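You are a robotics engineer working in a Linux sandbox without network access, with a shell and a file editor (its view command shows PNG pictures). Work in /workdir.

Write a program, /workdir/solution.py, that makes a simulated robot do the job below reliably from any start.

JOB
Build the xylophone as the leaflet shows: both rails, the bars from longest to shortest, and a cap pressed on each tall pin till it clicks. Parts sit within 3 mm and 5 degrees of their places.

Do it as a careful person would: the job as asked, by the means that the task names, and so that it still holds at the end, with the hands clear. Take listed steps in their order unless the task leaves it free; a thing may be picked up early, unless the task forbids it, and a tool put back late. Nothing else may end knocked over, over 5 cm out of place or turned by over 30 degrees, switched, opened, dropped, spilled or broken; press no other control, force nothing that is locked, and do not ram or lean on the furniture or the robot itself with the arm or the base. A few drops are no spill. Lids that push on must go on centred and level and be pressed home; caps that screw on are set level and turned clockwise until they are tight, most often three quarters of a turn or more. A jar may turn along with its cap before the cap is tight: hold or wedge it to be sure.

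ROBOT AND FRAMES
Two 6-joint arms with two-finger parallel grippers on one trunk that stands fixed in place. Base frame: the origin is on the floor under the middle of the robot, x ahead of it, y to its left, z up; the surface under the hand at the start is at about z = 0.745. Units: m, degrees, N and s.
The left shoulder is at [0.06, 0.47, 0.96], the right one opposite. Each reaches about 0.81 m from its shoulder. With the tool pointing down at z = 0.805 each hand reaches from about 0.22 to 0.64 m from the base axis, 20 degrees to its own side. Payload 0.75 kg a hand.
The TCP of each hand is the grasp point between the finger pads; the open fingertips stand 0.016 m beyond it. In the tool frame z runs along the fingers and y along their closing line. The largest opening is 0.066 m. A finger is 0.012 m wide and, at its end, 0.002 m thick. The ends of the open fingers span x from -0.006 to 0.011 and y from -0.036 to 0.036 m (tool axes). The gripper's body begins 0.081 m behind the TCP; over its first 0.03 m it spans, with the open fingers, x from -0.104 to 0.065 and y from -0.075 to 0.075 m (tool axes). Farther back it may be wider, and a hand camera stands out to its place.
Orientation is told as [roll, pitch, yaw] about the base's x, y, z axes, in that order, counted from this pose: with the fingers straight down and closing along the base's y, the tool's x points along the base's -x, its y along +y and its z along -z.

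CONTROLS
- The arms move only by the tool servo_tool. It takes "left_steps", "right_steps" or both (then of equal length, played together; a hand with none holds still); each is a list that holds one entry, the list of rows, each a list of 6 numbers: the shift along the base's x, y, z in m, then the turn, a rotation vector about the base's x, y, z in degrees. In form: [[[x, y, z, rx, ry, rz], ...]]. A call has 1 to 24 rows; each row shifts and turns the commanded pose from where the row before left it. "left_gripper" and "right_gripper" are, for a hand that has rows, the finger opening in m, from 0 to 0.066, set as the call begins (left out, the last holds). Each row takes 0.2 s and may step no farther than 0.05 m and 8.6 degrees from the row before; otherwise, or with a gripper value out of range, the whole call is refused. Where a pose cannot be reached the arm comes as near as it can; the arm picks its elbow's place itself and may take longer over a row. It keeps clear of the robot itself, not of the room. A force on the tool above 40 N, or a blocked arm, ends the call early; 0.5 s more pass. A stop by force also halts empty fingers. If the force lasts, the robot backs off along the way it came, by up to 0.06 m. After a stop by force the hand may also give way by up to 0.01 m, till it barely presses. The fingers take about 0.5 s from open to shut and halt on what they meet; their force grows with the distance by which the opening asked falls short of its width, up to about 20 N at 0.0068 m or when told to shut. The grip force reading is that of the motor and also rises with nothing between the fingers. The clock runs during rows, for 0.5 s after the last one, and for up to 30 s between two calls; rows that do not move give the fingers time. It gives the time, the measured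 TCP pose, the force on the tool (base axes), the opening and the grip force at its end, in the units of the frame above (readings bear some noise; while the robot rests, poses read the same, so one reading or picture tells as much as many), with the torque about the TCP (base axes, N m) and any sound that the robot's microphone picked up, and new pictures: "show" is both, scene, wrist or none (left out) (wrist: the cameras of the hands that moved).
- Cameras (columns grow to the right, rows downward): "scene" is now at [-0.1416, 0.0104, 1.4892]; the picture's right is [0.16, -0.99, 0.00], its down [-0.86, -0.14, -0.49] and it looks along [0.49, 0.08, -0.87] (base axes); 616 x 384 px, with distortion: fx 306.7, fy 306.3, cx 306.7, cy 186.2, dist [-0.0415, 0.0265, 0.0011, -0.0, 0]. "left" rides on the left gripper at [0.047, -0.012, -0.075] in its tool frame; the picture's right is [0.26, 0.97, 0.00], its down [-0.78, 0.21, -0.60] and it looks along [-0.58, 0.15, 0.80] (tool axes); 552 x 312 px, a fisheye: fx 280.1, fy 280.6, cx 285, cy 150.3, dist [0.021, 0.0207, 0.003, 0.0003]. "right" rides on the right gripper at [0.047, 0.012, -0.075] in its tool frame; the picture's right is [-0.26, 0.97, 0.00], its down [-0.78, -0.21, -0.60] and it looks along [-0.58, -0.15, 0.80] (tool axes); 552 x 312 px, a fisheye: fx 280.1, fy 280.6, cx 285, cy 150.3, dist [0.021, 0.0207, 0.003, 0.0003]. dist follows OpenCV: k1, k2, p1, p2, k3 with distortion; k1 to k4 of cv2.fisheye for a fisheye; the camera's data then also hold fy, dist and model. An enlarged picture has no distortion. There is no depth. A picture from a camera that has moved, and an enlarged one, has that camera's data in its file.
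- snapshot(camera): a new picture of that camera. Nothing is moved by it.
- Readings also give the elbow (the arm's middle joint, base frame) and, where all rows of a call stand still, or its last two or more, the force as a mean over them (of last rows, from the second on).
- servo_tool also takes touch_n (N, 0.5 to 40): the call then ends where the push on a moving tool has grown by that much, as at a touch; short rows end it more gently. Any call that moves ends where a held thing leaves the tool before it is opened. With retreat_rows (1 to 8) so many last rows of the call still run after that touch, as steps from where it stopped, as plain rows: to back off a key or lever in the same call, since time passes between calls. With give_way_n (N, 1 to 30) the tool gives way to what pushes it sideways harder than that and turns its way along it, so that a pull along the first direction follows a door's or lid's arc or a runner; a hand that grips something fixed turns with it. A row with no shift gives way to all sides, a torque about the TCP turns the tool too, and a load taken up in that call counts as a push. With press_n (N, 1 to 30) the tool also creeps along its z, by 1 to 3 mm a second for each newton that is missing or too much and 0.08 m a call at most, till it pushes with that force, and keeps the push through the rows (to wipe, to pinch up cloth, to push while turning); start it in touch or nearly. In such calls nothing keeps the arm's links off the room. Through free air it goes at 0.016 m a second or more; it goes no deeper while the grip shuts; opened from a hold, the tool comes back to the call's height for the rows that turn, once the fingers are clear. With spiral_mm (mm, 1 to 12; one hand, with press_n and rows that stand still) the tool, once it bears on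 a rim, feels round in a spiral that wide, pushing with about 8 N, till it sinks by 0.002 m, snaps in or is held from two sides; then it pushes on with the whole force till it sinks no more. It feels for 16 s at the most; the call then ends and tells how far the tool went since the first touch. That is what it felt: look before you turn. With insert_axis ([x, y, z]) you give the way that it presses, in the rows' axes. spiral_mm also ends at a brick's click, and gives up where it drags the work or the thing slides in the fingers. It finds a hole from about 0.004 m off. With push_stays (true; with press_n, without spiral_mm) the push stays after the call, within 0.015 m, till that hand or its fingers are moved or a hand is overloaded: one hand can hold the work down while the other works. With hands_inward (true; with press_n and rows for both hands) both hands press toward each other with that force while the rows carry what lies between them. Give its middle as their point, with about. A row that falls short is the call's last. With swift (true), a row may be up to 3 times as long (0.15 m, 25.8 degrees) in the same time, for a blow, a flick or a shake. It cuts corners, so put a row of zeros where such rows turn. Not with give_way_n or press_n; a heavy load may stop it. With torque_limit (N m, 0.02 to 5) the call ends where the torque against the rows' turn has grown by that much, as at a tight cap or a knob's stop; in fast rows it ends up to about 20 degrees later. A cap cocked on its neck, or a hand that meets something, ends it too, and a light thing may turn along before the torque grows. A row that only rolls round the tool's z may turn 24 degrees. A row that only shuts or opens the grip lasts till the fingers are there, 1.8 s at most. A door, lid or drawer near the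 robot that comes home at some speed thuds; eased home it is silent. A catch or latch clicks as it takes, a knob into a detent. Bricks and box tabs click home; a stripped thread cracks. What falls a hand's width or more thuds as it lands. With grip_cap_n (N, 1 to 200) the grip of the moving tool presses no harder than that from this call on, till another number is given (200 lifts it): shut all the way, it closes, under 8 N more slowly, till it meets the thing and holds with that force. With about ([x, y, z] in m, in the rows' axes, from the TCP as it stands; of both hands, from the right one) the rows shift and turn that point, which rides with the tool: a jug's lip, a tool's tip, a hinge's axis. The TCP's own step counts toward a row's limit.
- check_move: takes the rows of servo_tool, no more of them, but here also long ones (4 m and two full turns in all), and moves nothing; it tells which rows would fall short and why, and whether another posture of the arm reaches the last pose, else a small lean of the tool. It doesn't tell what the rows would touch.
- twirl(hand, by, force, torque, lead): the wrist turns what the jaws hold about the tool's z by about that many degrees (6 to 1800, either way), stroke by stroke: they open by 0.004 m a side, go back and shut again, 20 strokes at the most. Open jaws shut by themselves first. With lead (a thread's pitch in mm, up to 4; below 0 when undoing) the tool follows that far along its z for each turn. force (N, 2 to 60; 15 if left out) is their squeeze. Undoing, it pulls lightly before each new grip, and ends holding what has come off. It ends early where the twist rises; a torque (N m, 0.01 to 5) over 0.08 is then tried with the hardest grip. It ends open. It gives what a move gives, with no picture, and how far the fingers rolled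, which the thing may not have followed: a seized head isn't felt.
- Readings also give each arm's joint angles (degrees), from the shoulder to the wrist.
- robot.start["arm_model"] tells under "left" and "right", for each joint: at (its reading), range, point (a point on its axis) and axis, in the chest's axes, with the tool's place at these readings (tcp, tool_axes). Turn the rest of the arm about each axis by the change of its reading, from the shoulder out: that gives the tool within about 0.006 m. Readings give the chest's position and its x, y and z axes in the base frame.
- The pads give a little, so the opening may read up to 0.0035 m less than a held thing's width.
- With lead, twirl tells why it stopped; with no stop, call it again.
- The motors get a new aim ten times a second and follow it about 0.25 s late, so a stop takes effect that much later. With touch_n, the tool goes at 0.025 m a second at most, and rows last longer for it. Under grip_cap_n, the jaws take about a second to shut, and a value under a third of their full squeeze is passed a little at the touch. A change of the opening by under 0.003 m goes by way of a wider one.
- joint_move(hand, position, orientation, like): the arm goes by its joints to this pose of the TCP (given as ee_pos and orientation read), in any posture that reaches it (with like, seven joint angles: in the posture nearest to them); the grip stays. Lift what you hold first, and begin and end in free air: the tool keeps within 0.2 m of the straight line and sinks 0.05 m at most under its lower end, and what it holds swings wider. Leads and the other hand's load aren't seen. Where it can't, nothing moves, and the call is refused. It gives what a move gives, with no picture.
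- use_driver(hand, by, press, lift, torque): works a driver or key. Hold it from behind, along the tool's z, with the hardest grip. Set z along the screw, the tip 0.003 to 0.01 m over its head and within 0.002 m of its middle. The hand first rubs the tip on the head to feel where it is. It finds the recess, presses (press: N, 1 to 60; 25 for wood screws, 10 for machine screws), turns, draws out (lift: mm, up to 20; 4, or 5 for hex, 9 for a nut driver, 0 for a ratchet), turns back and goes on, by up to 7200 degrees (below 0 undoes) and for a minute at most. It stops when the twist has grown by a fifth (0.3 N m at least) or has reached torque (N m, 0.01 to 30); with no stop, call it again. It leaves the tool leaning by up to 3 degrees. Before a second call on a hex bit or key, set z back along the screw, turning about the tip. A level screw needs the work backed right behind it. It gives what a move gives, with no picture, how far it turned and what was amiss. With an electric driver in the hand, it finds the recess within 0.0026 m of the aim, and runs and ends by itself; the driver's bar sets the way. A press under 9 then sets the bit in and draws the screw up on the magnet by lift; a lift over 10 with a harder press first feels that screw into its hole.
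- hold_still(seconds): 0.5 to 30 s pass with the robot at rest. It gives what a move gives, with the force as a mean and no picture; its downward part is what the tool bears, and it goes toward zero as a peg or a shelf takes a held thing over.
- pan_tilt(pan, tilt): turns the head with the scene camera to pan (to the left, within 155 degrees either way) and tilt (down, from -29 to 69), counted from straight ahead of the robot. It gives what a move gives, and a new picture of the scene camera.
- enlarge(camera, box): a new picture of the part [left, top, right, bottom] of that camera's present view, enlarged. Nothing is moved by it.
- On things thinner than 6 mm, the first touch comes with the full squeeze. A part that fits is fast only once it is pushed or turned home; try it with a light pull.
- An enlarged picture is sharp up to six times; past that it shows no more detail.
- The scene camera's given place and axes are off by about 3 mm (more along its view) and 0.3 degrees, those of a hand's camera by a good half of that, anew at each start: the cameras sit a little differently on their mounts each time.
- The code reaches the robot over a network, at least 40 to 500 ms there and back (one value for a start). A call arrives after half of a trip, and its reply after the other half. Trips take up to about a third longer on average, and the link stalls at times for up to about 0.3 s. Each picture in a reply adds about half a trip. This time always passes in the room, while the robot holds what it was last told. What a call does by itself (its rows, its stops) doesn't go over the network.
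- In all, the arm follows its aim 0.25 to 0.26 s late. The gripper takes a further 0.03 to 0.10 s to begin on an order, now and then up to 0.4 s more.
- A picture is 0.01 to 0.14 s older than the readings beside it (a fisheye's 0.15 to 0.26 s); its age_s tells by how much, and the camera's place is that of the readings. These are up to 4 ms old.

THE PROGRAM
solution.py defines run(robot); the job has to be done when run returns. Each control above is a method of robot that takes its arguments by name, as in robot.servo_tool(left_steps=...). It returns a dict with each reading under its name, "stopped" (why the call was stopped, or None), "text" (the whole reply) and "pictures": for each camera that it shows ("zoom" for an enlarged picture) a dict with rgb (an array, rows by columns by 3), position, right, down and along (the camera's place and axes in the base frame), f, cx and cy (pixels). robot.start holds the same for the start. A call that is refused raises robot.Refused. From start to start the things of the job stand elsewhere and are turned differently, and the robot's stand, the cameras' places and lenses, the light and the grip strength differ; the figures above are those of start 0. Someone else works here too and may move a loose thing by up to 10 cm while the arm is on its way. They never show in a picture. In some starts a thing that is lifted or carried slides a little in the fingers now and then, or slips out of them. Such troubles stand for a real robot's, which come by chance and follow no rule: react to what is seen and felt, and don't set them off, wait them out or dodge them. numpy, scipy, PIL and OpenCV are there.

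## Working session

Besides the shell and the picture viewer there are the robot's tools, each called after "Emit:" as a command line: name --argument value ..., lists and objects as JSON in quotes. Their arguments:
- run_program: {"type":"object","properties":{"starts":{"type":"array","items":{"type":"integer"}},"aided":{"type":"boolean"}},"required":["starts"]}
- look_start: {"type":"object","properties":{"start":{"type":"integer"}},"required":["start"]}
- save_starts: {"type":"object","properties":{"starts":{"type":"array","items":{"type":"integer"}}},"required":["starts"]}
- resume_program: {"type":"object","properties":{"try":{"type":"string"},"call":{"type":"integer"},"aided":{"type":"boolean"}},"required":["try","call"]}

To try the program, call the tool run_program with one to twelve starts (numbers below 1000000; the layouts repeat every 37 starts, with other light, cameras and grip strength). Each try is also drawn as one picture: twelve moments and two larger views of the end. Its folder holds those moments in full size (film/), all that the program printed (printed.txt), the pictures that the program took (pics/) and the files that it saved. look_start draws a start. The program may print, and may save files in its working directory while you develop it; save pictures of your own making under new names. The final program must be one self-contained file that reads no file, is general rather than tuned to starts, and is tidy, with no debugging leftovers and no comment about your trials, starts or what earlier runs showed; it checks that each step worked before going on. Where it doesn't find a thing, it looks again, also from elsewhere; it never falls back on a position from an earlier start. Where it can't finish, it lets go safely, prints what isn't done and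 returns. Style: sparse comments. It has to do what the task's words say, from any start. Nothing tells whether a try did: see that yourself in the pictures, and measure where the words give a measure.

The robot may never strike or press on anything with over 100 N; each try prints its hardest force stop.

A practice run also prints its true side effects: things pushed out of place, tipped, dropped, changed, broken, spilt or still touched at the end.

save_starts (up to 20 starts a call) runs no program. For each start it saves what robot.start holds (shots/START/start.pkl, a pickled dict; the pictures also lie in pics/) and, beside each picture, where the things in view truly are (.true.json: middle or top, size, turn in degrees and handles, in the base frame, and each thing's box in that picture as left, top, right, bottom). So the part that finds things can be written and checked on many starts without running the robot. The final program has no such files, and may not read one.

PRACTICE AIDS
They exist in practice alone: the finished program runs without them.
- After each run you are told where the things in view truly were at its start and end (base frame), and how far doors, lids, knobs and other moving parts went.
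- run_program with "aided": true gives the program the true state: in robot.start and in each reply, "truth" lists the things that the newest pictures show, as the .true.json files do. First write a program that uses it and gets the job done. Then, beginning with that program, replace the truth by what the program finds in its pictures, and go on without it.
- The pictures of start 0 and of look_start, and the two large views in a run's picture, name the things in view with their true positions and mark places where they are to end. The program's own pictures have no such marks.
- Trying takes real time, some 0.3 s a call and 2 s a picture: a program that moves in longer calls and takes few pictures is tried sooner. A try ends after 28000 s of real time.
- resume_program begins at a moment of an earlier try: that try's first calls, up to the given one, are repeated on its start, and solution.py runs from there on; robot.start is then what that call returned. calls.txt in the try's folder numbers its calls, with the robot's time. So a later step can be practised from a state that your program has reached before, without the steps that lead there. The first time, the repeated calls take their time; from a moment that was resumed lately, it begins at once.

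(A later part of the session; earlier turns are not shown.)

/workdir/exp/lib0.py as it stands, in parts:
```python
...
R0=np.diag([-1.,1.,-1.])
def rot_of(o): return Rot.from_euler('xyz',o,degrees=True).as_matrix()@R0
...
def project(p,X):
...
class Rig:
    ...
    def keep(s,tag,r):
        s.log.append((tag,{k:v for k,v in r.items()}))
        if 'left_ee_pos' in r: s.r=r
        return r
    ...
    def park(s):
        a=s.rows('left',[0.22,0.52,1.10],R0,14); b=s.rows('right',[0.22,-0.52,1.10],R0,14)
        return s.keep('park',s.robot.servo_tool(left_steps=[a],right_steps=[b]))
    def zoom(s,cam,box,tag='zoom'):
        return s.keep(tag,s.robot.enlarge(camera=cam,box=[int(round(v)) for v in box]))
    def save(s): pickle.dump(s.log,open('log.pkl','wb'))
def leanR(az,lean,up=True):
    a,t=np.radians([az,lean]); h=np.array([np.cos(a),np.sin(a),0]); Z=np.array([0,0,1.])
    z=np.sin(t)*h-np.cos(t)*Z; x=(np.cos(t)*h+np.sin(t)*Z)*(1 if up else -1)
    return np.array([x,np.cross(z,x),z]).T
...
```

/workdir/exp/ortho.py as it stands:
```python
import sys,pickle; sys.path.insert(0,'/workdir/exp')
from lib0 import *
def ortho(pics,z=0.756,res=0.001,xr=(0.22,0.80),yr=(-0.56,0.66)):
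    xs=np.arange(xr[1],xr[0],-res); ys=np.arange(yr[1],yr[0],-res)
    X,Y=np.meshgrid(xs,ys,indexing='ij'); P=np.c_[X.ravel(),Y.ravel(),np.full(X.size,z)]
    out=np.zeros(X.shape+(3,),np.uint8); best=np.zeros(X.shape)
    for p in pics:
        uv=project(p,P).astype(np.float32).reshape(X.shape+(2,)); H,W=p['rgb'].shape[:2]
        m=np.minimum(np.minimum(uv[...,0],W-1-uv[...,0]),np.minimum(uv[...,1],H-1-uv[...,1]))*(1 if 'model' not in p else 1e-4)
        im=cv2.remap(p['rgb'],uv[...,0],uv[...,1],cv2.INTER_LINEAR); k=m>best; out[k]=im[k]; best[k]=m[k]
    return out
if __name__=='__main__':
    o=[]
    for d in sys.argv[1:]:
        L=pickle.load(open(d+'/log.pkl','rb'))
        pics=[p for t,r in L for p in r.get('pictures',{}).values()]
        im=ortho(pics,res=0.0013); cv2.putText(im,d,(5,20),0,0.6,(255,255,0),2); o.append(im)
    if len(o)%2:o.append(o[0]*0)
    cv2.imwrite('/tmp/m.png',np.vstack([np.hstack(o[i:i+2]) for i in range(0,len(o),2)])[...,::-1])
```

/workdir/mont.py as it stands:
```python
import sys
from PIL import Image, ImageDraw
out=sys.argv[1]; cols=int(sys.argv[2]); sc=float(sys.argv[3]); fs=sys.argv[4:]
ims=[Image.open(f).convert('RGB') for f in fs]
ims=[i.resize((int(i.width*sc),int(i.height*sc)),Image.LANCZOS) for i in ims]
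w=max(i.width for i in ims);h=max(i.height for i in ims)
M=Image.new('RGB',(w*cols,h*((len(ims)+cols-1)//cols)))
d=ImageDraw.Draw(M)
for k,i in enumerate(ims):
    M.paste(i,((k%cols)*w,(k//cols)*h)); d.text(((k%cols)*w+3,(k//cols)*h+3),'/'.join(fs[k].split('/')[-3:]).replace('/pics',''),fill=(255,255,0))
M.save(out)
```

View /tmp/m.png

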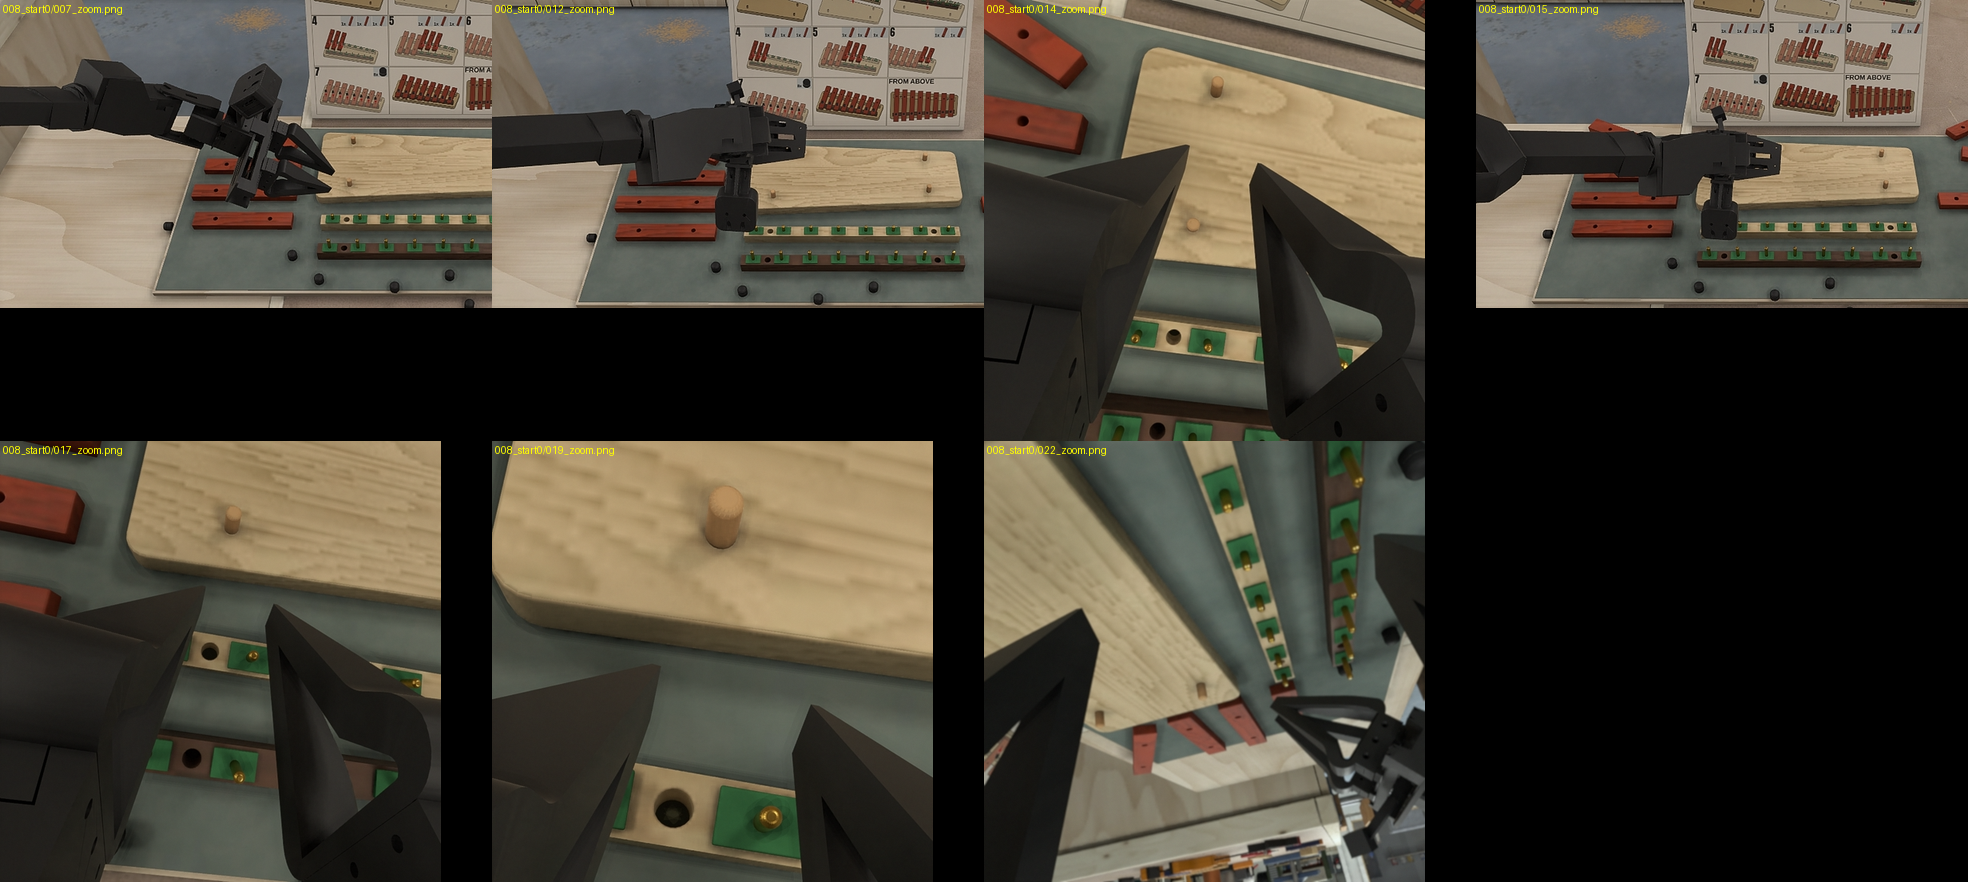

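```bash
cd /workdir; cat >> exp/lib0.py <<'E'
def rx(a): c,s=np.cos(a),np.sin(a); return np.array([[1,0,0],[0,c,-s],[0,s,c]])
def ry(a): c,s=np.cos(a),np.sin(a); return np.array([[c,0,s],[0,1,0],[-s,0,c]])
def rz(a): c,s=np.cos(a),np.sin(a); return np.array([[c,-s,0],[s,c,0],[0,0,1]])
SH={'left':np.array([0.06,0.47,0.96]),'right':np.array([0.06,-0.47,0.96])}
SG={'left':np.array([-1,1,1,-1,1,-1]),'right':np.ones(6)}
L3=0.1997
def fk(h,q):
    A=rz(q[0])@ry(q[1]); B=A@ry(q[2]); R=B@rz(q[3])@ry(q[4])@rz(q[5])
    return SH[h]+A@[0.06,0,0.3]+B[:,2]*0.3+R[:,2]*L3,R
def ik(h,p,R):
    w=np.array(p)-R[:,2]*L3-SH[h]; q0=np.arctan2(w[1],w[0]); r=np.hypot(w[0],w[1]); d=np.hypot(r,w[2])
    a=np.hypot(.06,.3); off=np.arctan2(.06,.3); c=(d*d-a*a-.09)/(2*a*.3)
    if abs(c)>1: return None
    e=np.arccos(c); q1=np.arctan2(r,w[2])-np.arctan2(.3*np.sin(e),a+.3*np.cos(e))-off; q2=e+off
    M=(rz(q0)@ry(q1+q2)).T@R
    q4=np.arccos(np.clip(M[2,2],-1,1)); q3=np.arctan2(M[1,2],M[0,2]); q5=np.arctan2(M[2,1],-M[2,0])
    return np.array([q0,q1,q2,q3,q4,q5])
def qread(r,h): return np.radians(np.delete(r[h+'_joint angles'],2))*SG[h]
def gj(g,h,p,R,tag='go',grip=None,**kw):
    qa=ik(h,*g.cmd[h]); qb=ik(h,p,R)
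    assert qb is not None and qb[1]<np.radians(68) and abs(qb[5])<3,(p,qb)
    n=int(max(np.abs(qb-qa).sum()/np.radians(8),np.linalg.norm(p-g.cmd[h][0])/0.03))+1
    rows=[]
    for i in range(1,n+1): rows+=g.rows(h,*fk(h,qa+(qb-qa)*i/n),n=1)
    if grip is not None: kw[h+'_gripper']=grip
    while rows:
        r=g.robot.servo_tool(**{h+'_steps':[rows[:24]]},**kw); rows=rows[24:]
    r['qcmd']=qb; r['hand']=h
    return g.keep(tag,r)
E
cat > exp/e5.py <<'E'
def run(robot):
    g=Rig(robot); g.park()
    r=g.keep('pan',robot.pan_tilt(pan=0,tilt=50)); p=r['pictures']['scene']
    def sz(X,f=1500):
        u,v=project(p,X)[0]; w=616*p['f']/f/2; h=w*384/616
        g.zoom('scene',[max(u-w,0),v-h,min(u+w,616),v+h])
    sz([0.45,0.06,0.78],1800); sz([0.45,-0.1,0.78],1800)
    rng=np.random.default_rng(1)
    for h,s in(('left',1),('right',-1)):
        gj(g,h,np.array([0.38,0.2*s,1.0]),leanR(0,20))
        for i in range(16):
            up=i<11
            az=rng.uniform(-70,15)*s if up else rng.uniform(-60,40)*s; ln=rng.uniform(15,38) if up else rng.uniform(0,15)
            P=np.array([rng.uniform(0.39,0.45)-0.04*(not up),rng.uniform(0.04,0.12)*s-0.02,rng.uniform(0.86,0.92)])
            if i==11: gj(g,h,np.array([0.38,0.2*s,1.0]),leanR(0,20)); gj(g,h,np.array([0.38,0.2*s,1.0]),R0)
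            gj(g,h,P,leanR(az,ln,up),tag='cal',grip=0.066); g.zoom(h,[90,20,480,200],'calz')
        gj(g,h,np.array([0.38,0.2*s,1.0]),R0)
        if h=='left':
            gj(g,h,np.array([0.38,0.2*s,1.0]),leanR(0,20))
            P0=np.array([0.43,0.05,0.87]); P=P0.copy(); R=leanR(0,35)
            gj(g,h,P,R)
            for i in range(14):
                d=rng.normal(size=3); d*=rng.choice([1,2,3,5])*1e-3/np.linalg.norm(d); d-=(P-P0)*0.1
                for k in range(4):
                    P=P+d*(k<3); gj(g,h,P,R,tag='walk')
                    if k==2: g.zoom(h,[130,20,440,200],'walkz')
            gj(g,h,np.array([0.38,0.2*s,1.0]),leanR(0,20))
        gj(g,h,np.array([0.22,0.52*s,1.1]),R0)
    g.save()
E
cat exp/lib0.py exp/e5.py > solution.py
```

```text
(no output)
```

Emit:
run_program --starts '[0,4]'

```text
start 0: the program crashed; ended at 147 s after 120 calls; force stops 0; side effects: none; picture: runs/009_start0/film.png
truly, at the start (base frame, m): xylophone base middle [0.535, -0.02, 0.772], turned -90.0 degrees; walnut pin rail middle [0.365, -0.02, 0.776], turned -90.0 degrees; maple pin rail middle [0.418, -0.02, 0.771], turned -90.0 degrees; longest padauk bar middle [0.62, 0.287, 0.762], turned 65.0 degrees; second padauk bar middle [0.481, 0.276, 0.762], turned -90.0 degrees; third padauk bar middle [0.538, 0.273, 0.762], turned -90.0 degrees; fourth padauk bar middle [0.424, 0.269, 0.762], turned -90.0 degrees; fifth padauk bar middle [0.573, -0.36, 0.762], turned 79.0 degrees; sixth padauk bar middle [0.393, -0.408, 0.762], turned -12.0 degrees; seventh padauk bar middle [0.667, -0.332, 0.758], turned 122.0 degrees; shortest padauk bar middle [0.481, -0.294, 0.762], turned -90.0 degrees; pin cap middle [0.36, 0.184, 0.763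], turned -157.0 degrees; pin cap middle [0.306, 0.03, 0.763], turned 110.0 degrees; pin cap middle [0.319, 0.14, 0.763], turned 66.0 degrees; pin cap middle [0.421, 0.389, 0.752], turned -180.0 degrees; pin cap middle [0.326, -0.05, 0.763], turned -55.0 degrees
truly, at the end (base frame, m): xylophone base middle [0.535, -0.02, 0.772], turned -90.0 degrees; walnut pin rail middle [0.365, -0.02, 0.776], turned -90.0 degrees; maple pin rail middle [0.418, -0.02, 0.771], turned -90.0 degrees; longest padauk bar middle [0.62, 0.287, 0.762], turned 65.0 degrees; second padauk bar middle [0.481, 0.276, 0.762], turned -90.0 degrees; third padauk bar middle [0.538, 0.273, 0.762], turned -90.0 degrees; fourth padauk bar middle [0.424, 0.269, 0.762], turned -90.0 degrees; fifth padauk bar middle [0.573, -0.36, 0.762], turned 79.0 degrees; sixth padauk bar middle [0.393, -0.408, 0.762], turned -12.0 degrees; seventh padauk bar middle [0.667, -0.332, 0.758], turned 122.0 degrees; shortest padauk bar middle [0.481, -0.294, 0.762], turned -90.0 degrees; pin cap middle [0.36, 0.184, 0.763], turned -157.0 degrees; pin cap middle [0.306, 0.03, 0.763], turned 110.0 degrees; pin cap middle [0.319, 0.14, 0.763], turned 66.0 degrees; pin cap middle [0.421, 0.389, 0.752], turned -180.0 degrees; pin cap middle [0.326, -0.05, 0.763], turned -55.0 degrees
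Traceback (most recent call last):
  File "solution.py", line 93, in run
    gj(g,h,P,leanR(az,ln,up),tag='cal',grip=0.066); g.zoom(h,[90,20,480,200],'calz')
    ~~^^^^^^^^^^^^^^^^^^^^^^^^^^^^^^^^^^^^^^^^^^^^
  File "solution.py", line 69, in gj
    assert qb is not None and qb[1]<np.radians(68) and abs(qb[5])<3,(p,qb)
           ^^^^^^^^^^^^^^^^^^^^^^^^^^^^^^^^^^^^^^^^^^^^^^^^^^^^^^^^
AssertionError: (array([ 0.42460198, -0.1377352 ,  0.90647985]), array([0.73601657, 0.31524418, 1.72320314, 0.01133519, 0.71578009,
       3.11481134]))

start 4: the program crashed; ended at 153 s after 120 calls; force stops 0; side effects: none; picture: runs/009_start4/film.png
truly, at the start (base frame, m): xylophone base middle [0.535, -0.02, 0.772], turned -90.0 degrees; walnut pin rail middle [0.365, -0.02, 0.776], turned -90.0 degrees; maple pin rail middle [0.418, -0.02, 0.771], turned -90.0 degrees; longest padauk bar middle [0.62, 0.303, 0.762], turned 103.0 degrees; second padauk bar middle [0.481, 0.276, 0.762], turned -90.0 degrees; third padauk bar middle [0.538, 0.273, 0.762], turned -90.0 degrees; fourth padauk bar middle [0.424, 0.269, 0.762], turned -90.0 degrees; fifth padauk bar middle [0.69, -0.306, 0.757], turned -41.0 degrees; sixth padauk bar middle [0.491, -0.306, 0.762], turned -27.0 degrees; seventh padauk bar middle [0.595, -0.298, 0.762], turned -90.0 degrees; shortest padauk bar middle [0.348, -0.369, 0.762], turned -130.0 degrees; pin cap middle [0.311, -0.046, 0.763], turned -18.0 degrees; pin cap middle [0.515, 0.388, 0.752], turned -69.0 degrees; pin cap middle [0.323, 0.328, 0.763], turned -92.0 degrees; pin cap middle [0.445, 0.402, 0.752], turned 80.0 degrees; pin cap middle [0.292, 0.041, 0.752], turned -92.0 degrees
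truly, at the end (base frame, m): xylophone base middle [0.535, -0.02, 0.772], turned -90.0 degrees; walnut pin rail middle [0.365, -0.02, 0.776], turned -90.0 degrees; maple pin rail middle [0.395, -0.084, 0.771], turned -90.0 degrees; longest padauk bar middle [0.62, 0.303, 0.762], turned 103.0 degrees; second padauk bar middle [0.481, 0.276, 0.762], turned -90.0 degrees; third padauk bar middle [0.538, 0.273, 0.762], turned -90.0 degrees; fourth padauk bar middle [0.424, 0.269, 0.762], turned -90.0 degrees; fifth padauk bar middle [0.69, -0.306, 0.757], turned -41.0 degrees; sixth padauk bar middle [0.491, -0.306, 0.762], turned -27.0 degrees; seventh padauk bar middle [0.595, -0.298, 0.762], turned -90.0 degrees; shortest padauk bar middle [0.348, -0.369, 0.762], turned -130.0 degrees; pin cap middle [0.311, -0.046, 0.763], turned -18.0 degrees; pin cap middle [0.515, 0.388, 0.752], turned -69.0 degrees; pin cap middle [0.323, 0.328, 0.763], turned -91.0 degrees; pin cap middle [0.445, 0.402, 0.752], turned 80.0 degrees; pin cap middle [0.292, 0.041, 0.752], turned -92.0 degrees
Traceback (most recent call last):
  File "solution.py", line 93, in run
    gj(g,h,P,leanR(az,ln,up),tag='cal',grip=0.066); g.zoom(h,[90,20,480,200],'calz')
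    ~~^^^^^^^^^^^^^^^^^^^^^^^^^^^^^^^^^^^^^^^^^^^^
  File "solution.py", line 69, in gj
    assert qb is not None and qb[1]<np.radians(68) and abs(qb[5])<3,(p,qb)
           ^^^^^^^^^^^^^^^^^^^^^^^^^^^^^^^^^^^^^^^^^^^^^^^^^^^^^^^^
AssertionError: (array([ 0.42460198, -0.1377352 ,  0.90647985]), array([0.73601657, 0.31524418, 1.72320314, 0.01133519, 0.71578009,
       3.11481134]))
```

```bash
cd /workdir; cat > exp/show.py <<'E'
import pickle,sys; sys.path.insert(0,'/workdir/exp')
from lib0 import *
np.set_printoptions(precision=2,suppress=True,linewidth=200,floatmode='fixed')
L=pickle.load(open(sys.argv[1]+'/log.pkl','rb'))
q0=None
for t,r in L:
    if t in sys.argv[2:]:
        h=r['hand']; P=np.array(r[h+'_ee_pos']); q=ik(h,P,rot_of(r[h+'_orientation'])); qc=r['qcmd']
        if q0 is None: q0=q; c0=qc
        print('dc',np.degrees(qc-c0),'dq',np.degrees(q-q0),'e',np.degrees(qc-q),np.round((P-fk(h,qc)[0])*1000,1).tolist()); q0=q;c0=qc
E
python3 exp/show.py runs/009_start0 walk | head -40
```

```text
Traceback (most recent call last):
  File "/workdir/exp/show.py", line 4, in <module>
    L=pickle.load(open(sys.argv[1]+'/log.pkl','rb'))
                  ~~~~^^^^^^^^^^^^^^^^^^^^^^^^^^^^^
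FileNotFoundError: [Errno 2] No such file or directory: 'runs/009_start0/log.pkl'
```

```bash
cd /workdir; sed -i 's/az=rng.uniform(-70,15)\*s if up/az=rng.uniform(-25,40)*s if up/; s/^def run(robot):/def run(robot):\n    g=Rig(robot)\n    try: main(robot,g)\n    finally: g.save()\ndef main(robot,g):/; s/g=Rig(robot); g.park()/g.park()/' exp/e5.py; cat exp/lib0.py exp/e5.py > solution.py
```

```text
(no output)
```

Emit:
run_program --starts '[0]'

```text
start 0: the program ran to its end; ended at 208 s after 158 calls; force stops 0; side effects: none; picture: runs/010_start0/film.png
truly, at the start (base frame, m): xylophone base middle [0.535, -0.02, 0.772], turned -90.0 degrees; walnut pin rail middle [0.365, -0.02, 0.776], turned -90.0 degrees; maple pin rail middle [0.418, -0.02, 0.771], turned -90.0 degrees; longest padauk bar middle [0.62, 0.287, 0.762], turned 65.0 degrees; second padauk bar middle [0.481, 0.276, 0.762], turned -90.0 degrees; third padauk bar middle [0.538, 0.273, 0.762], turned -90.0 degrees; fourth padauk bar middle [0.424, 0.269, 0.762], turned -90.0 degrees; fifth padauk bar middle [0.573, -0.36, 0.762], turned 79.0 degrees; sixth padauk bar middle [0.393, -0.408, 0.762], turned -12.0 degrees; seventh padauk bar middle [0.667, -0.332, 0.758], turned 122.0 degrees; shortest padauk bar middle [0.481, -0.294, 0.762], turned -90.0 degrees; pin cap middle [0.36, 0.184, 0.763], turned -157.0 degrees; pin cap middle [0.306, 0.03, 0.763], turned 110.0 degrees; pin cap middle [0.319, 0.14, 0.763], turned 66.0 degrees; pin cap middle [0.421, 0.389, 0.752], turned -180.0 degrees; pin cap middle [0.326, -0.05, 0.763], turned -55.0 degrees
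truly, at the end (base frame, m): xylophone base middle [0.535, -0.02, 0.772], turned -90.0 degrees; walnut pin rail middle [0.365, -0.02, 0.776], turned -90.0 degrees; maple pin rail middle [0.418, -0.02, 0.771], turned -90.0 degrees; longest padauk bar middle [0.62, 0.287, 0.762], turned 65.0 degrees; second padauk bar middle [0.481, 0.276, 0.762], turned -90.0 degrees; third padauk bar middle [0.538, 0.273, 0.762], turned -90.0 degrees; fourth padauk bar middle [0.424, 0.269, 0.762], turned -90.0 degrees; fifth padauk bar middle [0.573, -0.36, 0.762], turned 79.0 degrees; sixth padauk bar middle [0.393, -0.408, 0.762], turned -12.0 degrees; seventh padauk bar middle [0.667, -0.332, 0.758], turned 122.0 degrees; shortest padauk bar middle [0.481, -0.294, 0.762], turned -90.0 degrees; pin cap middle [0.36, 0.184, 0.763], turned -157.0 degrees; pin cap middle [0.306, 0.03, 0.763], turned 110.0 degrees; pin cap middle [0.319, 0.14, 0.763], turned 66.0 degrees; pin cap middle [0.421, 0.389, 0.752], turned -180.0 degrees; pin cap middle [0.326, -0.05, 0.763], turned -55.0 degrees
```

```bash
cd /workdir; python3 exp/show.py runs/010_start0 walk | head -44
```

```text
dc [0.00 0.00 0.00 0.00 0.00 0.00] dq [0.00 0.00 0.00 0.00 0.00 0.00] e [-0.07 -1.21  1.77  1.96 -3.21 -2.43] [-1.7, 4.3, -5.4]
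dc [ 0.01 -0.95  1.50  0.30 -0.43 -0.45] dq [ 0.04 -0.32  1.44  0.15 -0.35 -0.42] e [-0.09 -1.84  1.83  2.11 -3.29 -2.46] [-2.1, 5.2, -11.0]
dc [ 0.01 -0.94  1.47  0.29 -0.42 -0.44] dq [-0.02 -1.06  1.72  0.41 -0.68 -0.51] e [-0.06 -1.72  1.58  1.99 -3.02 -2.39] [-2.4, 5.1, -10.9]
dc [0.00 0.00 0.00 0.00 0.00 0.00] dq [-0.01 -0.04  0.09  0.03 -0.04 -0.05] e [-0.05 -1.68  1.49  1.97 -2.98 -2.34] [-2.6, 5.3, -11.0]
dc [-0.05  0.10 -0.20 -0.05  0.10  0.05] dq [ 0.00 -0.01 -0.00 -0.01  0.01  0.01] e [-0.10 -1.57  1.30  1.92 -2.89 -2.31] [-2.6, 6.0, -11.0]
dc [-0.05  0.10 -0.20 -0.05  0.10  0.05] dq [-0.02 -0.00 -0.03  0.01  0.14 -0.00] e [-0.12 -1.47  1.13  1.87 -2.93 -2.26] [-2.7, 7.0, -10.9]
dc [-0.05  0.10 -0.20 -0.05  0.10  0.05] dq [ 0.00 -0.08  0.05 -0.01  0.02  0.02] e [-0.17 -1.30  0.88  1.83 -2.84 -2.23] [-2.8, 7.9, -10.6]
dc [0.00 0.00 0.00 0.00 0.00 0.00] dq [-0.01  0.04 -0.14 -0.04  0.14 -0.02] e [-0.16 -1.34  1.02  1.87 -2.98 -2.21] [-2.7, 7.7, -10.3]
dc [-0.07  0.13 -0.28 -0.07  0.16  0.06] dq [-0.01 -0.06 -0.11 -0.10  0.10  0.05] e [-0.22 -1.15  0.86  1.89 -2.92 -2.20] [-2.6, 8.3, -9.5]
dc [-0.07  0.13 -0.28 -0.07  0.16  0.06] dq [-0.13 -0.01 -0.11 -0.06  0.11  0.07] e [-0.16 -1.02  0.69  1.87 -2.88 -2.20] [-3.3, 8.4, -9.1]
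dc [-0.07  0.13 -0.28 -0.07  0.16  0.06] dq [-0.09  0.00 -0.45 -0.01  0.23 -0.11] e [-0.15 -0.89  0.86  1.80 -2.95 -2.03] [-2.7, 7.6, -6.9]
dc [0.00 0.00 0.00 0.00 0.00 0.00] dq [-0.02  0.05 -0.20 -0.06  0.19  0.01] e [-0.13 -0.94  1.06  1.87 -3.14 -2.04] [-2.6, 7.2, -6.4]
dc [ 0.37  0.38 -0.53 -0.12 -0.10  0.46] dq [ 0.04 -0.05 -0.24 -0.09 -0.16  0.31] e [ 0.21 -0.52  0.78  1.83 -3.07 -1.89] [-5.3, 5.6, -4.0]
dc [ 0.37  0.38 -0.54 -0.13 -0.09  0.46] dq [ 0.18  0.10 -0.51 -0.03 -0.10  0.36] e [ 0.40 -0.23  0.75  1.73 -3.06 -1.79] [-6.4, 4.1, -1.4]
dc [ 0.37  0.39 -0.55 -0.13 -0.08  0.47] dq [ 0.31  0.39 -0.71 -0.17  0.08  0.52] e [ 0.46 -0.23  0.91  1.78 -3.23 -1.85] [-6.6, 3.5, -0.7]
dc [0.00 0.00 0.00 0.00 0.00 0.00] dq [ 0.00  0.06 -0.12 -0.02  0.04  0.04] e [ 0.45 -0.30  1.03  1.80 -3.27 -1.89] [-6.4, 3.2, -0.7]
dc [-0.05  0.12  0.21  0.18 -0.23 -0.32] dq [ 0.01  0.06  0.01 -0.02 -0.26 -0.02] e [ 0.40 -0.24  1.23  2.00 -3.24 -2.19] [-5.8, 2.5, 0.7]
dc [-0.05  0.12  0.21  0.19 -0.23 -0.32] dq [ 0.04 -0.04  0.08  0.08 -0.33  0.05] e [ 0.30 -0.08  1.36  2.11 -3.13 -2.56] [-4.7, 1.9, 2.8]
dc [-0.05  0.12  0.20  0.19 -0.22 -0.32] dq [-0.01  0.17 -0.07  0.14 -0.17 -0.31] e [ 0.27 -0.12  1.63  2.16 -3.19 -2.57] [-3.8, 1.1, 3.9]
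dc [0.00 0.00 0.00 0.00 0.00 0.00] dq [ 0.00  0.12  0.08  0.11 -0.12 -0.08] e [ 0.26 -0.24  1.55  2.05 -3.07 -2.49] [-3.8, 1.3, 2.5]
dc [-0.24  0.44 -1.05 -0.30  0.60  0.30] dq [-0.02  0.56 -0.52 -0.10  0.56 -0.05] e [ 0.04 -0.36  1.03  1.84 -3.03 -2.14] [-3.4, 5.2, -1.3]
dc [-0.24  0.45 -1.06 -0.30  0.61  0.30] dq [-0.05  0.36 -0.80 -0.19  0.49 -0.05] e [-0.15 -0.27  0.76  1.73 -2.92 -1.80] [-2.5, 7.1, -1.7]
dc [-0.23  0.46 -1.08 -0.29  0.61  0.30] dq [-0.21  0.46 -1.11 -0.29  0.58  0.23] e [-0.17 -0.28  0.80  1.72 -2.89 -1.73] [-2.3, 7.0, -1.6]
dc [0.00 0.00 0.00 0.00 0.00 0.00] dq [-0.01  0.02 -0.06 -0.02  0.04  0.02] e [-0.16 -0.30  0.86  1.74 -2.93 -1.75] [-2.3, 6.8, -1.5]
dc [-0.01 -0.24  0.44  0.11 -0.16 -0.17] dq [ 0.00 -0.02  0.03 -0.00 -0.07  0.08] e [-0.17 -0.52  1.27  1.85 -3.02 -2.01] [-1.5, 5.6, -1.5]
dc [-0.01 -0.24  0.44  0.11 -0.16 -0.17] dq [-0.01  0.02  0.03  0.02 -0.03 -0.05] e [-0.16 -0.77  1.68  1.94 -3.14 -2.14] [-0.9, 4.5, -1.8]
dc [-0.01 -0.23  0.44  0.11 -0.15 -0.17] dq [-0.04  0.02  0.39  0.01 -0.03  0.02] e [-0.13 -1.02  1.73  2.03 -3.26 -2.33] [-1.5, 4.8, -4.0]
dc [0.00 0.00 0.00 0.00 0.00 0.00] dq [-0.00 -0.02  0.05  0.02 -0.03 -0.03] e [-0.13 -1.01  1.68  2.02 -3.24 -2.30] [-1.6, 4.9, -4.1]
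dc [ 0.47  0.44 -0.21  0.06 -0.44  0.24] dq [ 0.02  0.02  0.04  0.07 -0.42  0.02] e [ 0.33 -0.59  1.42  2.01 -3.25 -2.08] [-5.2, 2.6, -1.6]
dc [ 0.47  0.44 -0.23  0.06 -0.43  0.25] dq [ 0.41  0.01  0.03  0.03 -0.51  0.05] e [ 0.39 -0.16  1.16  2.03 -3.17 -1.89] [-5.9, 2.4, 1.1]
dc [ 0.47  0.45 -0.25  0.05 -0.42  0.25] dq [ 0.39  0.40 -0.05  0.04 -0.33  0.22] e [ 0.47 -0.10  0.96  2.04 -3.27 -1.85] [-7.0, 3.0, 0.4]
dc [0.00 0.00 0.00 0.00 0.00 0.00] dq [ 0.01  0.02 -0.01  0.00 -0.01  0.00] e [ 0.46 -0.12  0.98  2.04 -3.26 -1.86] [-6.9, 3.0, 0.3]
dc [-0.17 -0.48  0.71  0.15 -0.08 -0.35] dq [ 0.01 -0.01  0.03  0.13 -0.10 -0.00] e [ 0.28 -0.59  1.65  2.07 -3.24 -2.20] [-4.2, 1.8, -0.4]
dc [-0.17 -0.47  0.70  0.15 -0.08 -0.34] dq [ 0.01 -0.01  0.48  0.07 -0.01 -0.01] e [ 0.11 -1.06  1.87  2.14 -3.31 -2.54] [-2.9, 2.8, -3.7]
dc [-0.17 -0.47  0.69  0.14 -0.07 -0.34] dq [-0.01 -0.04  0.63  0.13 -0.08 -0.28] e [-0.05 -1.49  1.93  2.16 -3.30 -2.60] [-1.9, 4.2, -7.4]
dc [0.00 0.00 0.00 0.00 0.00 0.00] dq [-0.01 -0.01  0.02  0.00 -0.00 -0.01] e [-0.04 -1.48  1.91  2.15 -3.29 -2.58] [-2.0, 4.2, -7.4]
dc [-0.08 -0.04 -0.29 -0.17  0.29  0.20] dq [-0.01 -0.01  0.02  0.00 -0.00 -0.01] e [-0.12 -1.50  1.60  1.98 -3.00 -2.37] [-1.9, 5.1, -9.1]
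dc [-0.08 -0.03 -0.29 -0.17  0.29  0.20] dq [ 0.00 -0.04  0.07  0.07  0.16 -0.06] e [-0.20 -1.50  1.24  1.74 -2.87 -2.11] [-1.8, 7.0, -10.7]
dc [-0.08 -0.03 -0.29 -0.17  0.30  0.20] dq [-0.08  0.05 -0.12 -0.20  0.43  0.10] e [-0.20 -1.58  1.06  1.77 -3.00 -2.01] [-2.5, 8.3, -12.5]
dc [0.00 0.00 0.00 0.00 0.00 0.00] dq [-0.03  0.02 -0.11 -0.03  0.14 -0.05] e [-0.17 -1.60  1.17  1.81 -3.14 -1.96] [-2.6, 8.1, -12.2]
dc [-0.05  0.20  0.01  0.12 -0.14 -0.23] dq [ 0.01 -0.04  0.03 -0.03 -0.09  0.03] e [-0.23 -1.35  1.15  1.96 -3.19 -2.22] [-2.4, 8.3, -10.2]
dc [-0.05  0.21  0.01  0.12 -0.14 -0.23] dq [-0.06 -0.04  0.04 -0.02 -0.12  0.04] e [-0.21 -1.11  1.12  2.11 -3.21 -2.49] [-2.7, 8.0, -8.3]
dc [-0.05  0.21  0.01  0.12 -0.14 -0.23] dq [-0.05 -0.02 -0.01  0.09 -0.06 -0.09] e [-0.21 -0.88  1.14  2.14 -3.28 -2.62] [-2.6, 7.8, -6.1]
dc [0.00 0.00 0.00 0.00 0.00 0.00] dq [-0.04  0.01  0.00  0.13 -0.01 -0.12] e [-0.16 -0.89  1.14  2.01 -3.28 -2.50] [-2.6, 7.6, -6.0]
```

```bash
cd /workdir; cat > /tmp/a.py <<'E'
import pickle,sys; sys.path.insert(0,'/workdir/exp')
from lib0 import *
from ortho import ortho
L=pickle.load(open('runs/010_start0/log.pkl','rb'))
Z=[r['pictures']['zoom'] for t,r in L if t=='zoom']
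a=ortho(Z,z=0.774,res=0.00025,xr=(0.34,0.62),yr=(-0.21,0.17))
for y in np.arange(-0.2,0.17,0.02):
    u=int((0.17-y)/0.00025); cv2.line(a,(u,0),(u,15),(255,255,0),1); cv2.putText(a,'%d'%round(y*1000),(u-12,28),0,0.4,(255,255,0),1)
for x in np.arange(0.35,0.62,0.01):
    v=int((0.62-x)/0.00025); cv2.line(a,(0,v),(15,v),(255,255,0),1); cv2.putText(a,'%d'%round(x*1000),(18,v+4),0,0.4,(255,255,0),1)
cv2.imwrite('/tmp/m.png',a[...,::-1])
C=[r['pictures']['zoom'] for t,r in L if t=='calz']
cv2.imwrite('/tmp/m2.png',np.vstack([np.hstack([C[i]['rgb'] for i in k]) for k in ([0,1,12],[16,20,29])])[...,::-1]); print(C[0]['f'],C[0]['cx'],C[0]['cy'])
E
python3 /tmp/a.py
```

```text
311.4 275.8 335.1
```

View /tmp/m.png

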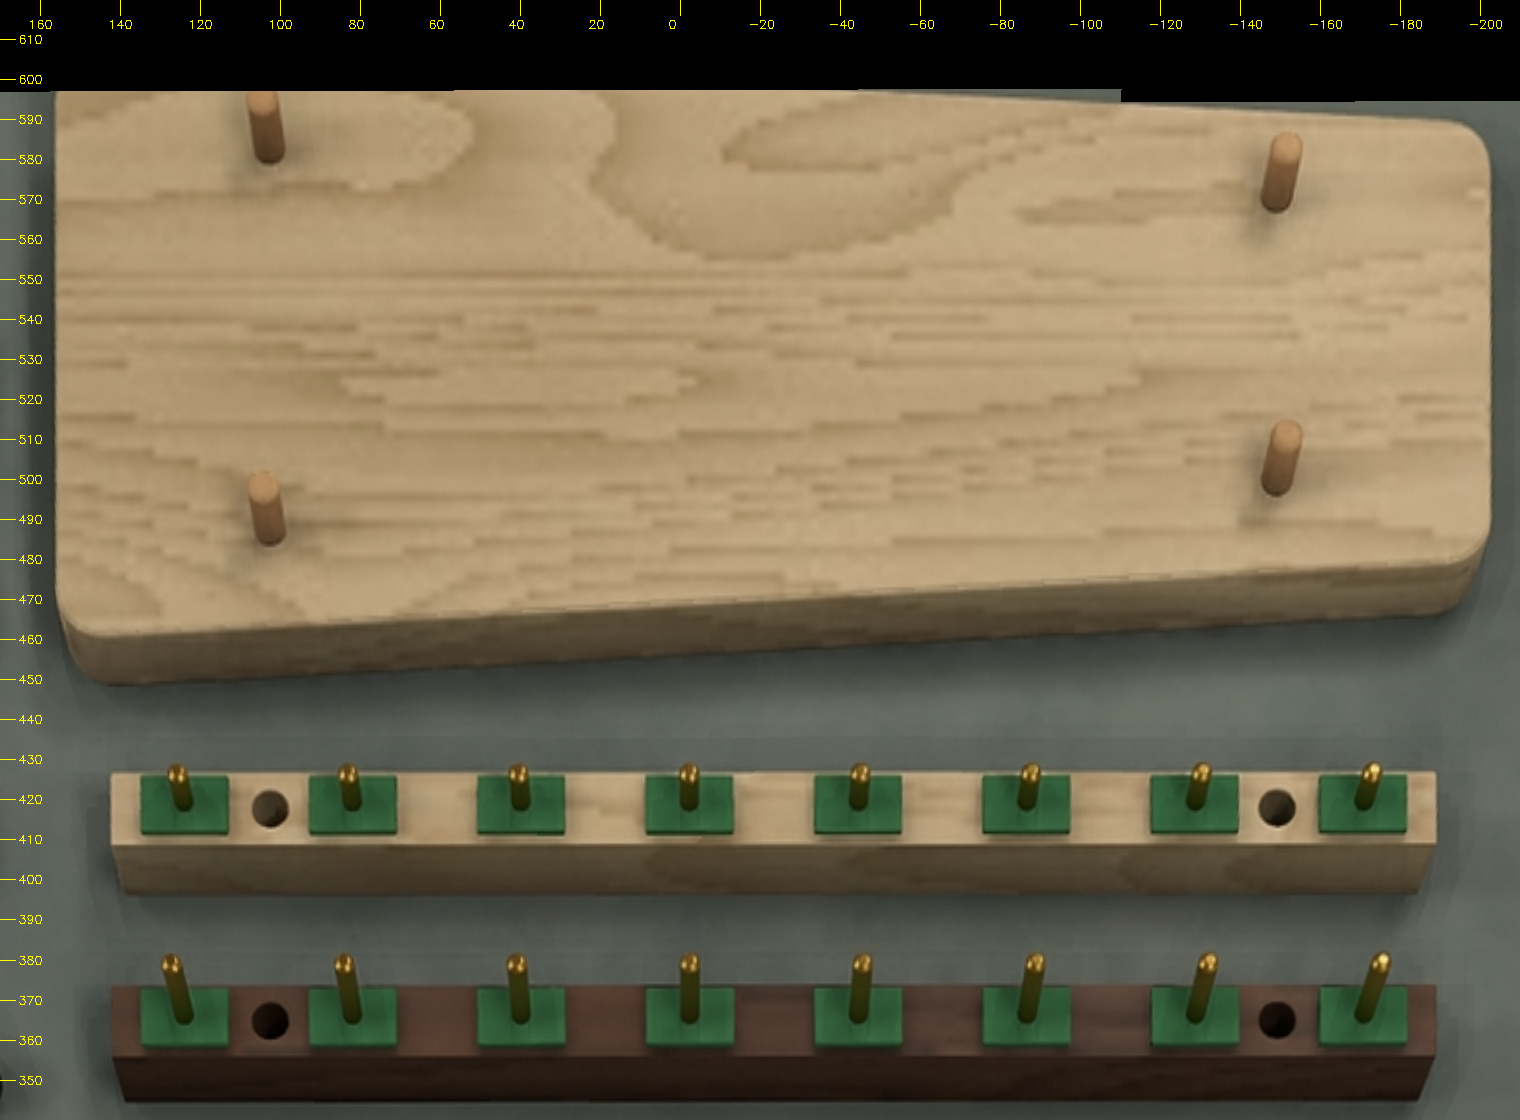

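View /tmp/m2.png

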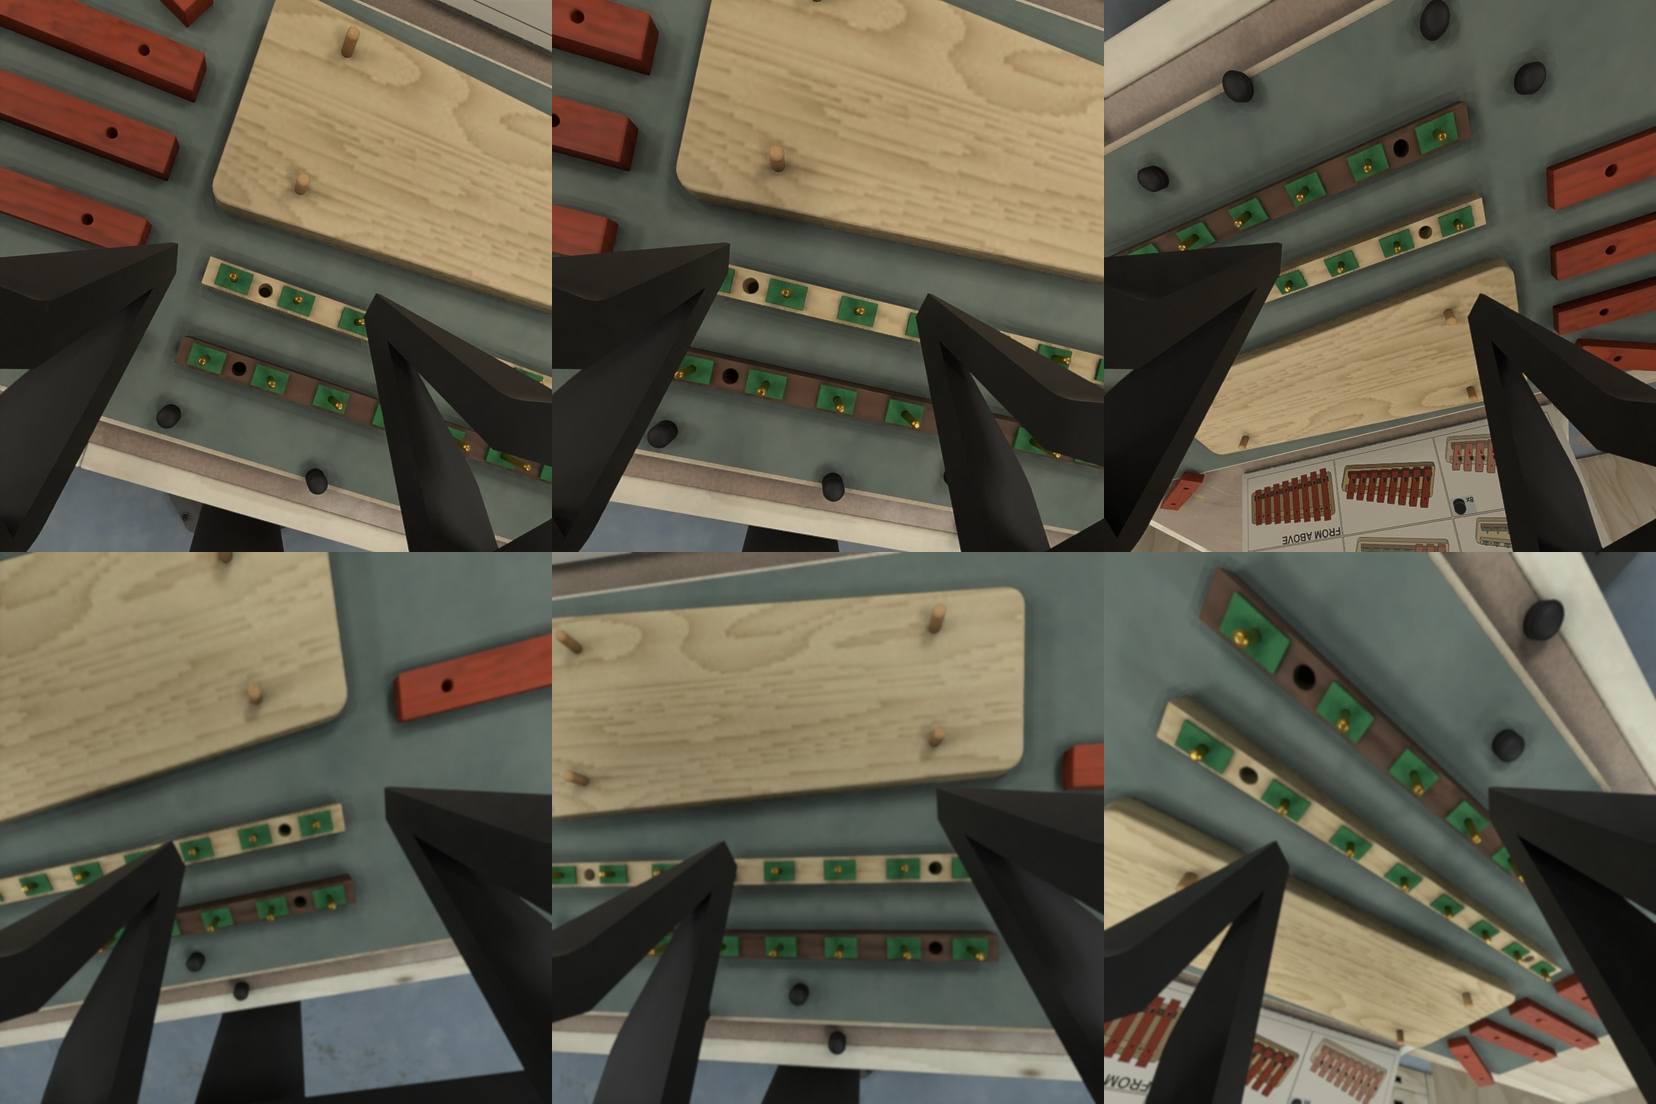

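```bash
cd /workdir
cat > src/a_geom.py <<'E'
"""Builds the xylophone kit: two rails, eight bars and eight caps."""
import numpy as np
import cv2
from scipy.spatial.transform import Rotation

DEG = np.pi / 180
MM = 1e-3
EX, EY, EZ = np.eye(3)


# ---------------------------------------------------------------- poses

def unit(v):
    return np.asarray(v, float) / (np.linalg.norm(v) + 1e-12)


def rot(w):
    return cv2.Rodrigues(np.asarray(w, float))[0]


def rotvec(R):
    return Rotation.from_matrix(R).as_rotvec()


def pose(p=(0, 0, 0), R=None):
    T = np.eye(4)
    T[:3, 3] = p
    if R is not None:
        T[:3, :3] = R
    return T


def inv(T):
    return pose(-T[:3, :3].T @ T[:3, 3], T[:3, :3].T)


def apply(T, P):
    return np.asarray(P, float) @ T[:3, :3].T + T[:3, 3]


def nudge(T, d):
    """T shifted by d[:3] and turned by d[3:], both in its own axes."""
    return T @ pose(d[:3], rot(d[3:]))


def offset(A, B):
    D = inv(A) @ B
    return np.r_[D[:3, 3], rotvec(D[:3, :3])]


def shifted(T, d):
    return pose(d) @ T


def turned(T, w, about):
    R = rot(w)
    return pose(about - R @ about, R) @ T


def flat(p, yaw):
    return pose(p, rot(EZ * yaw))


def heading(v):
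    return np.arctan2(v[1], v[0])


def wrap(a):
    return (a + np.pi) % (2 * np.pi) - np.pi
E
cat > /tmp/a.py <<'E'
import pickle,sys; sys.path.insert(0,'/workdir/exp')
from lib0 import *
np.set_printoptions(precision=2,suppress=True,linewidth=200)
import json
for s in (0,1,6,7,9,10,11,17):
    L=pickle.load(open(f'runs/005_start{s}/log.pkl','rb'))
    Z=[r['pictures']['zoom'] for t,r in L if t=='zoom']
    T={t['name']:t for tg,r in L for t in r.get('truth',[])}
    def col(name,u,w,z):
        t=T[name]; a=np.radians(t['yaw']); P=np.array(t['centre'])+u*np.array([np.cos(a),np.sin(a),0])+w*np.array([-np.sin(a),np.cos(a),0]); P[2]=z
        for p in Z:
            x,y=project(p,P)[0].round().astype(int)
            if 3<x<612 and 3<y<381:
                c=np.median(p['rgb'][y-2:y+3,x-2:x+3].reshape(-1,3),0); return '%3d,%3d,%3d %+.2f %+.2f'%(*c,(c[0]-c[1])/c.sum(),(c[0]-c[2])/c.sum())
    print(s,'bar',col('second padauk bar',0,0,.768),'|base',col('xylophone base',0,0,.774),'|mat',col('xylophone base',0,-.095,.756),'|wal',col('walnut pin rail',0,0,.772),'|cap',col('pin cap',0,0,.762))
E
python3 /tmp/a.py
```

```text
0 bar 122, 52, 34 +0.34 +0.42 |base 177,151,113 +0.06 +0.15 |mat 182,158,121 +0.05 +0.13 |wal  79, 58, 46 +0.11 +0.18 |cap  35, 34, 32 +0.01 +0.03
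1 bar 144, 64, 42 +0.32 +0.41 |base 195,171,126 +0.05 +0.14 |mat 122,130,115 -0.02 +0.02 |wal  92, 70, 52 +0.10 +0.19 |cap  48, 46, 43 +0.01 +0.04
6 bar 148, 64, 44 +0.33 +0.41 |base 186,159,125 +0.06 +0.13 |mat  94, 98, 93 -0.01 +0.00 |wal  78, 58, 48 +0.11 +0.16 |cap  41, 35, 30 +0.06 +0.10
7 bar 192, 92, 69 +0.28 +0.35 |base 254,231,191 +0.03 +0.09 |mat 131,142,140 -0.03 -0.02 |wal 107, 84, 73 +0.09 +0.13 |cap  39, 40, 42 -0.01 -0.02
9 bar 126, 58, 44 +0.30 +0.36 |base 178,153,123 +0.06 +0.12 |mat 169,147,115 +0.05 +0.13 |wal  69, 52, 44 +0.10 +0.15 |cap  18, 18, 17 +0.00 +0.02
10 bar 150, 66, 45 +0.32 +0.40 |base 213,182,137 +0.06 +0.14 |mat 212,181,135 +0.06 +0.15 |wal  81, 62, 49 +0.10 +0.17 |cap  54, 52, 49 +0.01 +0.03
11 bar 140, 63, 48 +0.31 +0.37 |base 209,188,155 +0.04 +0.10 |mat 117,130,129 -0.03 -0.03 |wal  93, 71, 62 +0.10 +0.14 |cap  21, 21, 22 +0.00 -0.02
17 bar 186, 80, 57 +0.33 +0.40 |base 252,218,169 +0.05 +0.13 |mat 250,216,169 +0.05 +0.13 |wal 113, 84, 69 +0.11 +0.17 |cap  34, 30, 27 +0.04 +0.08
```

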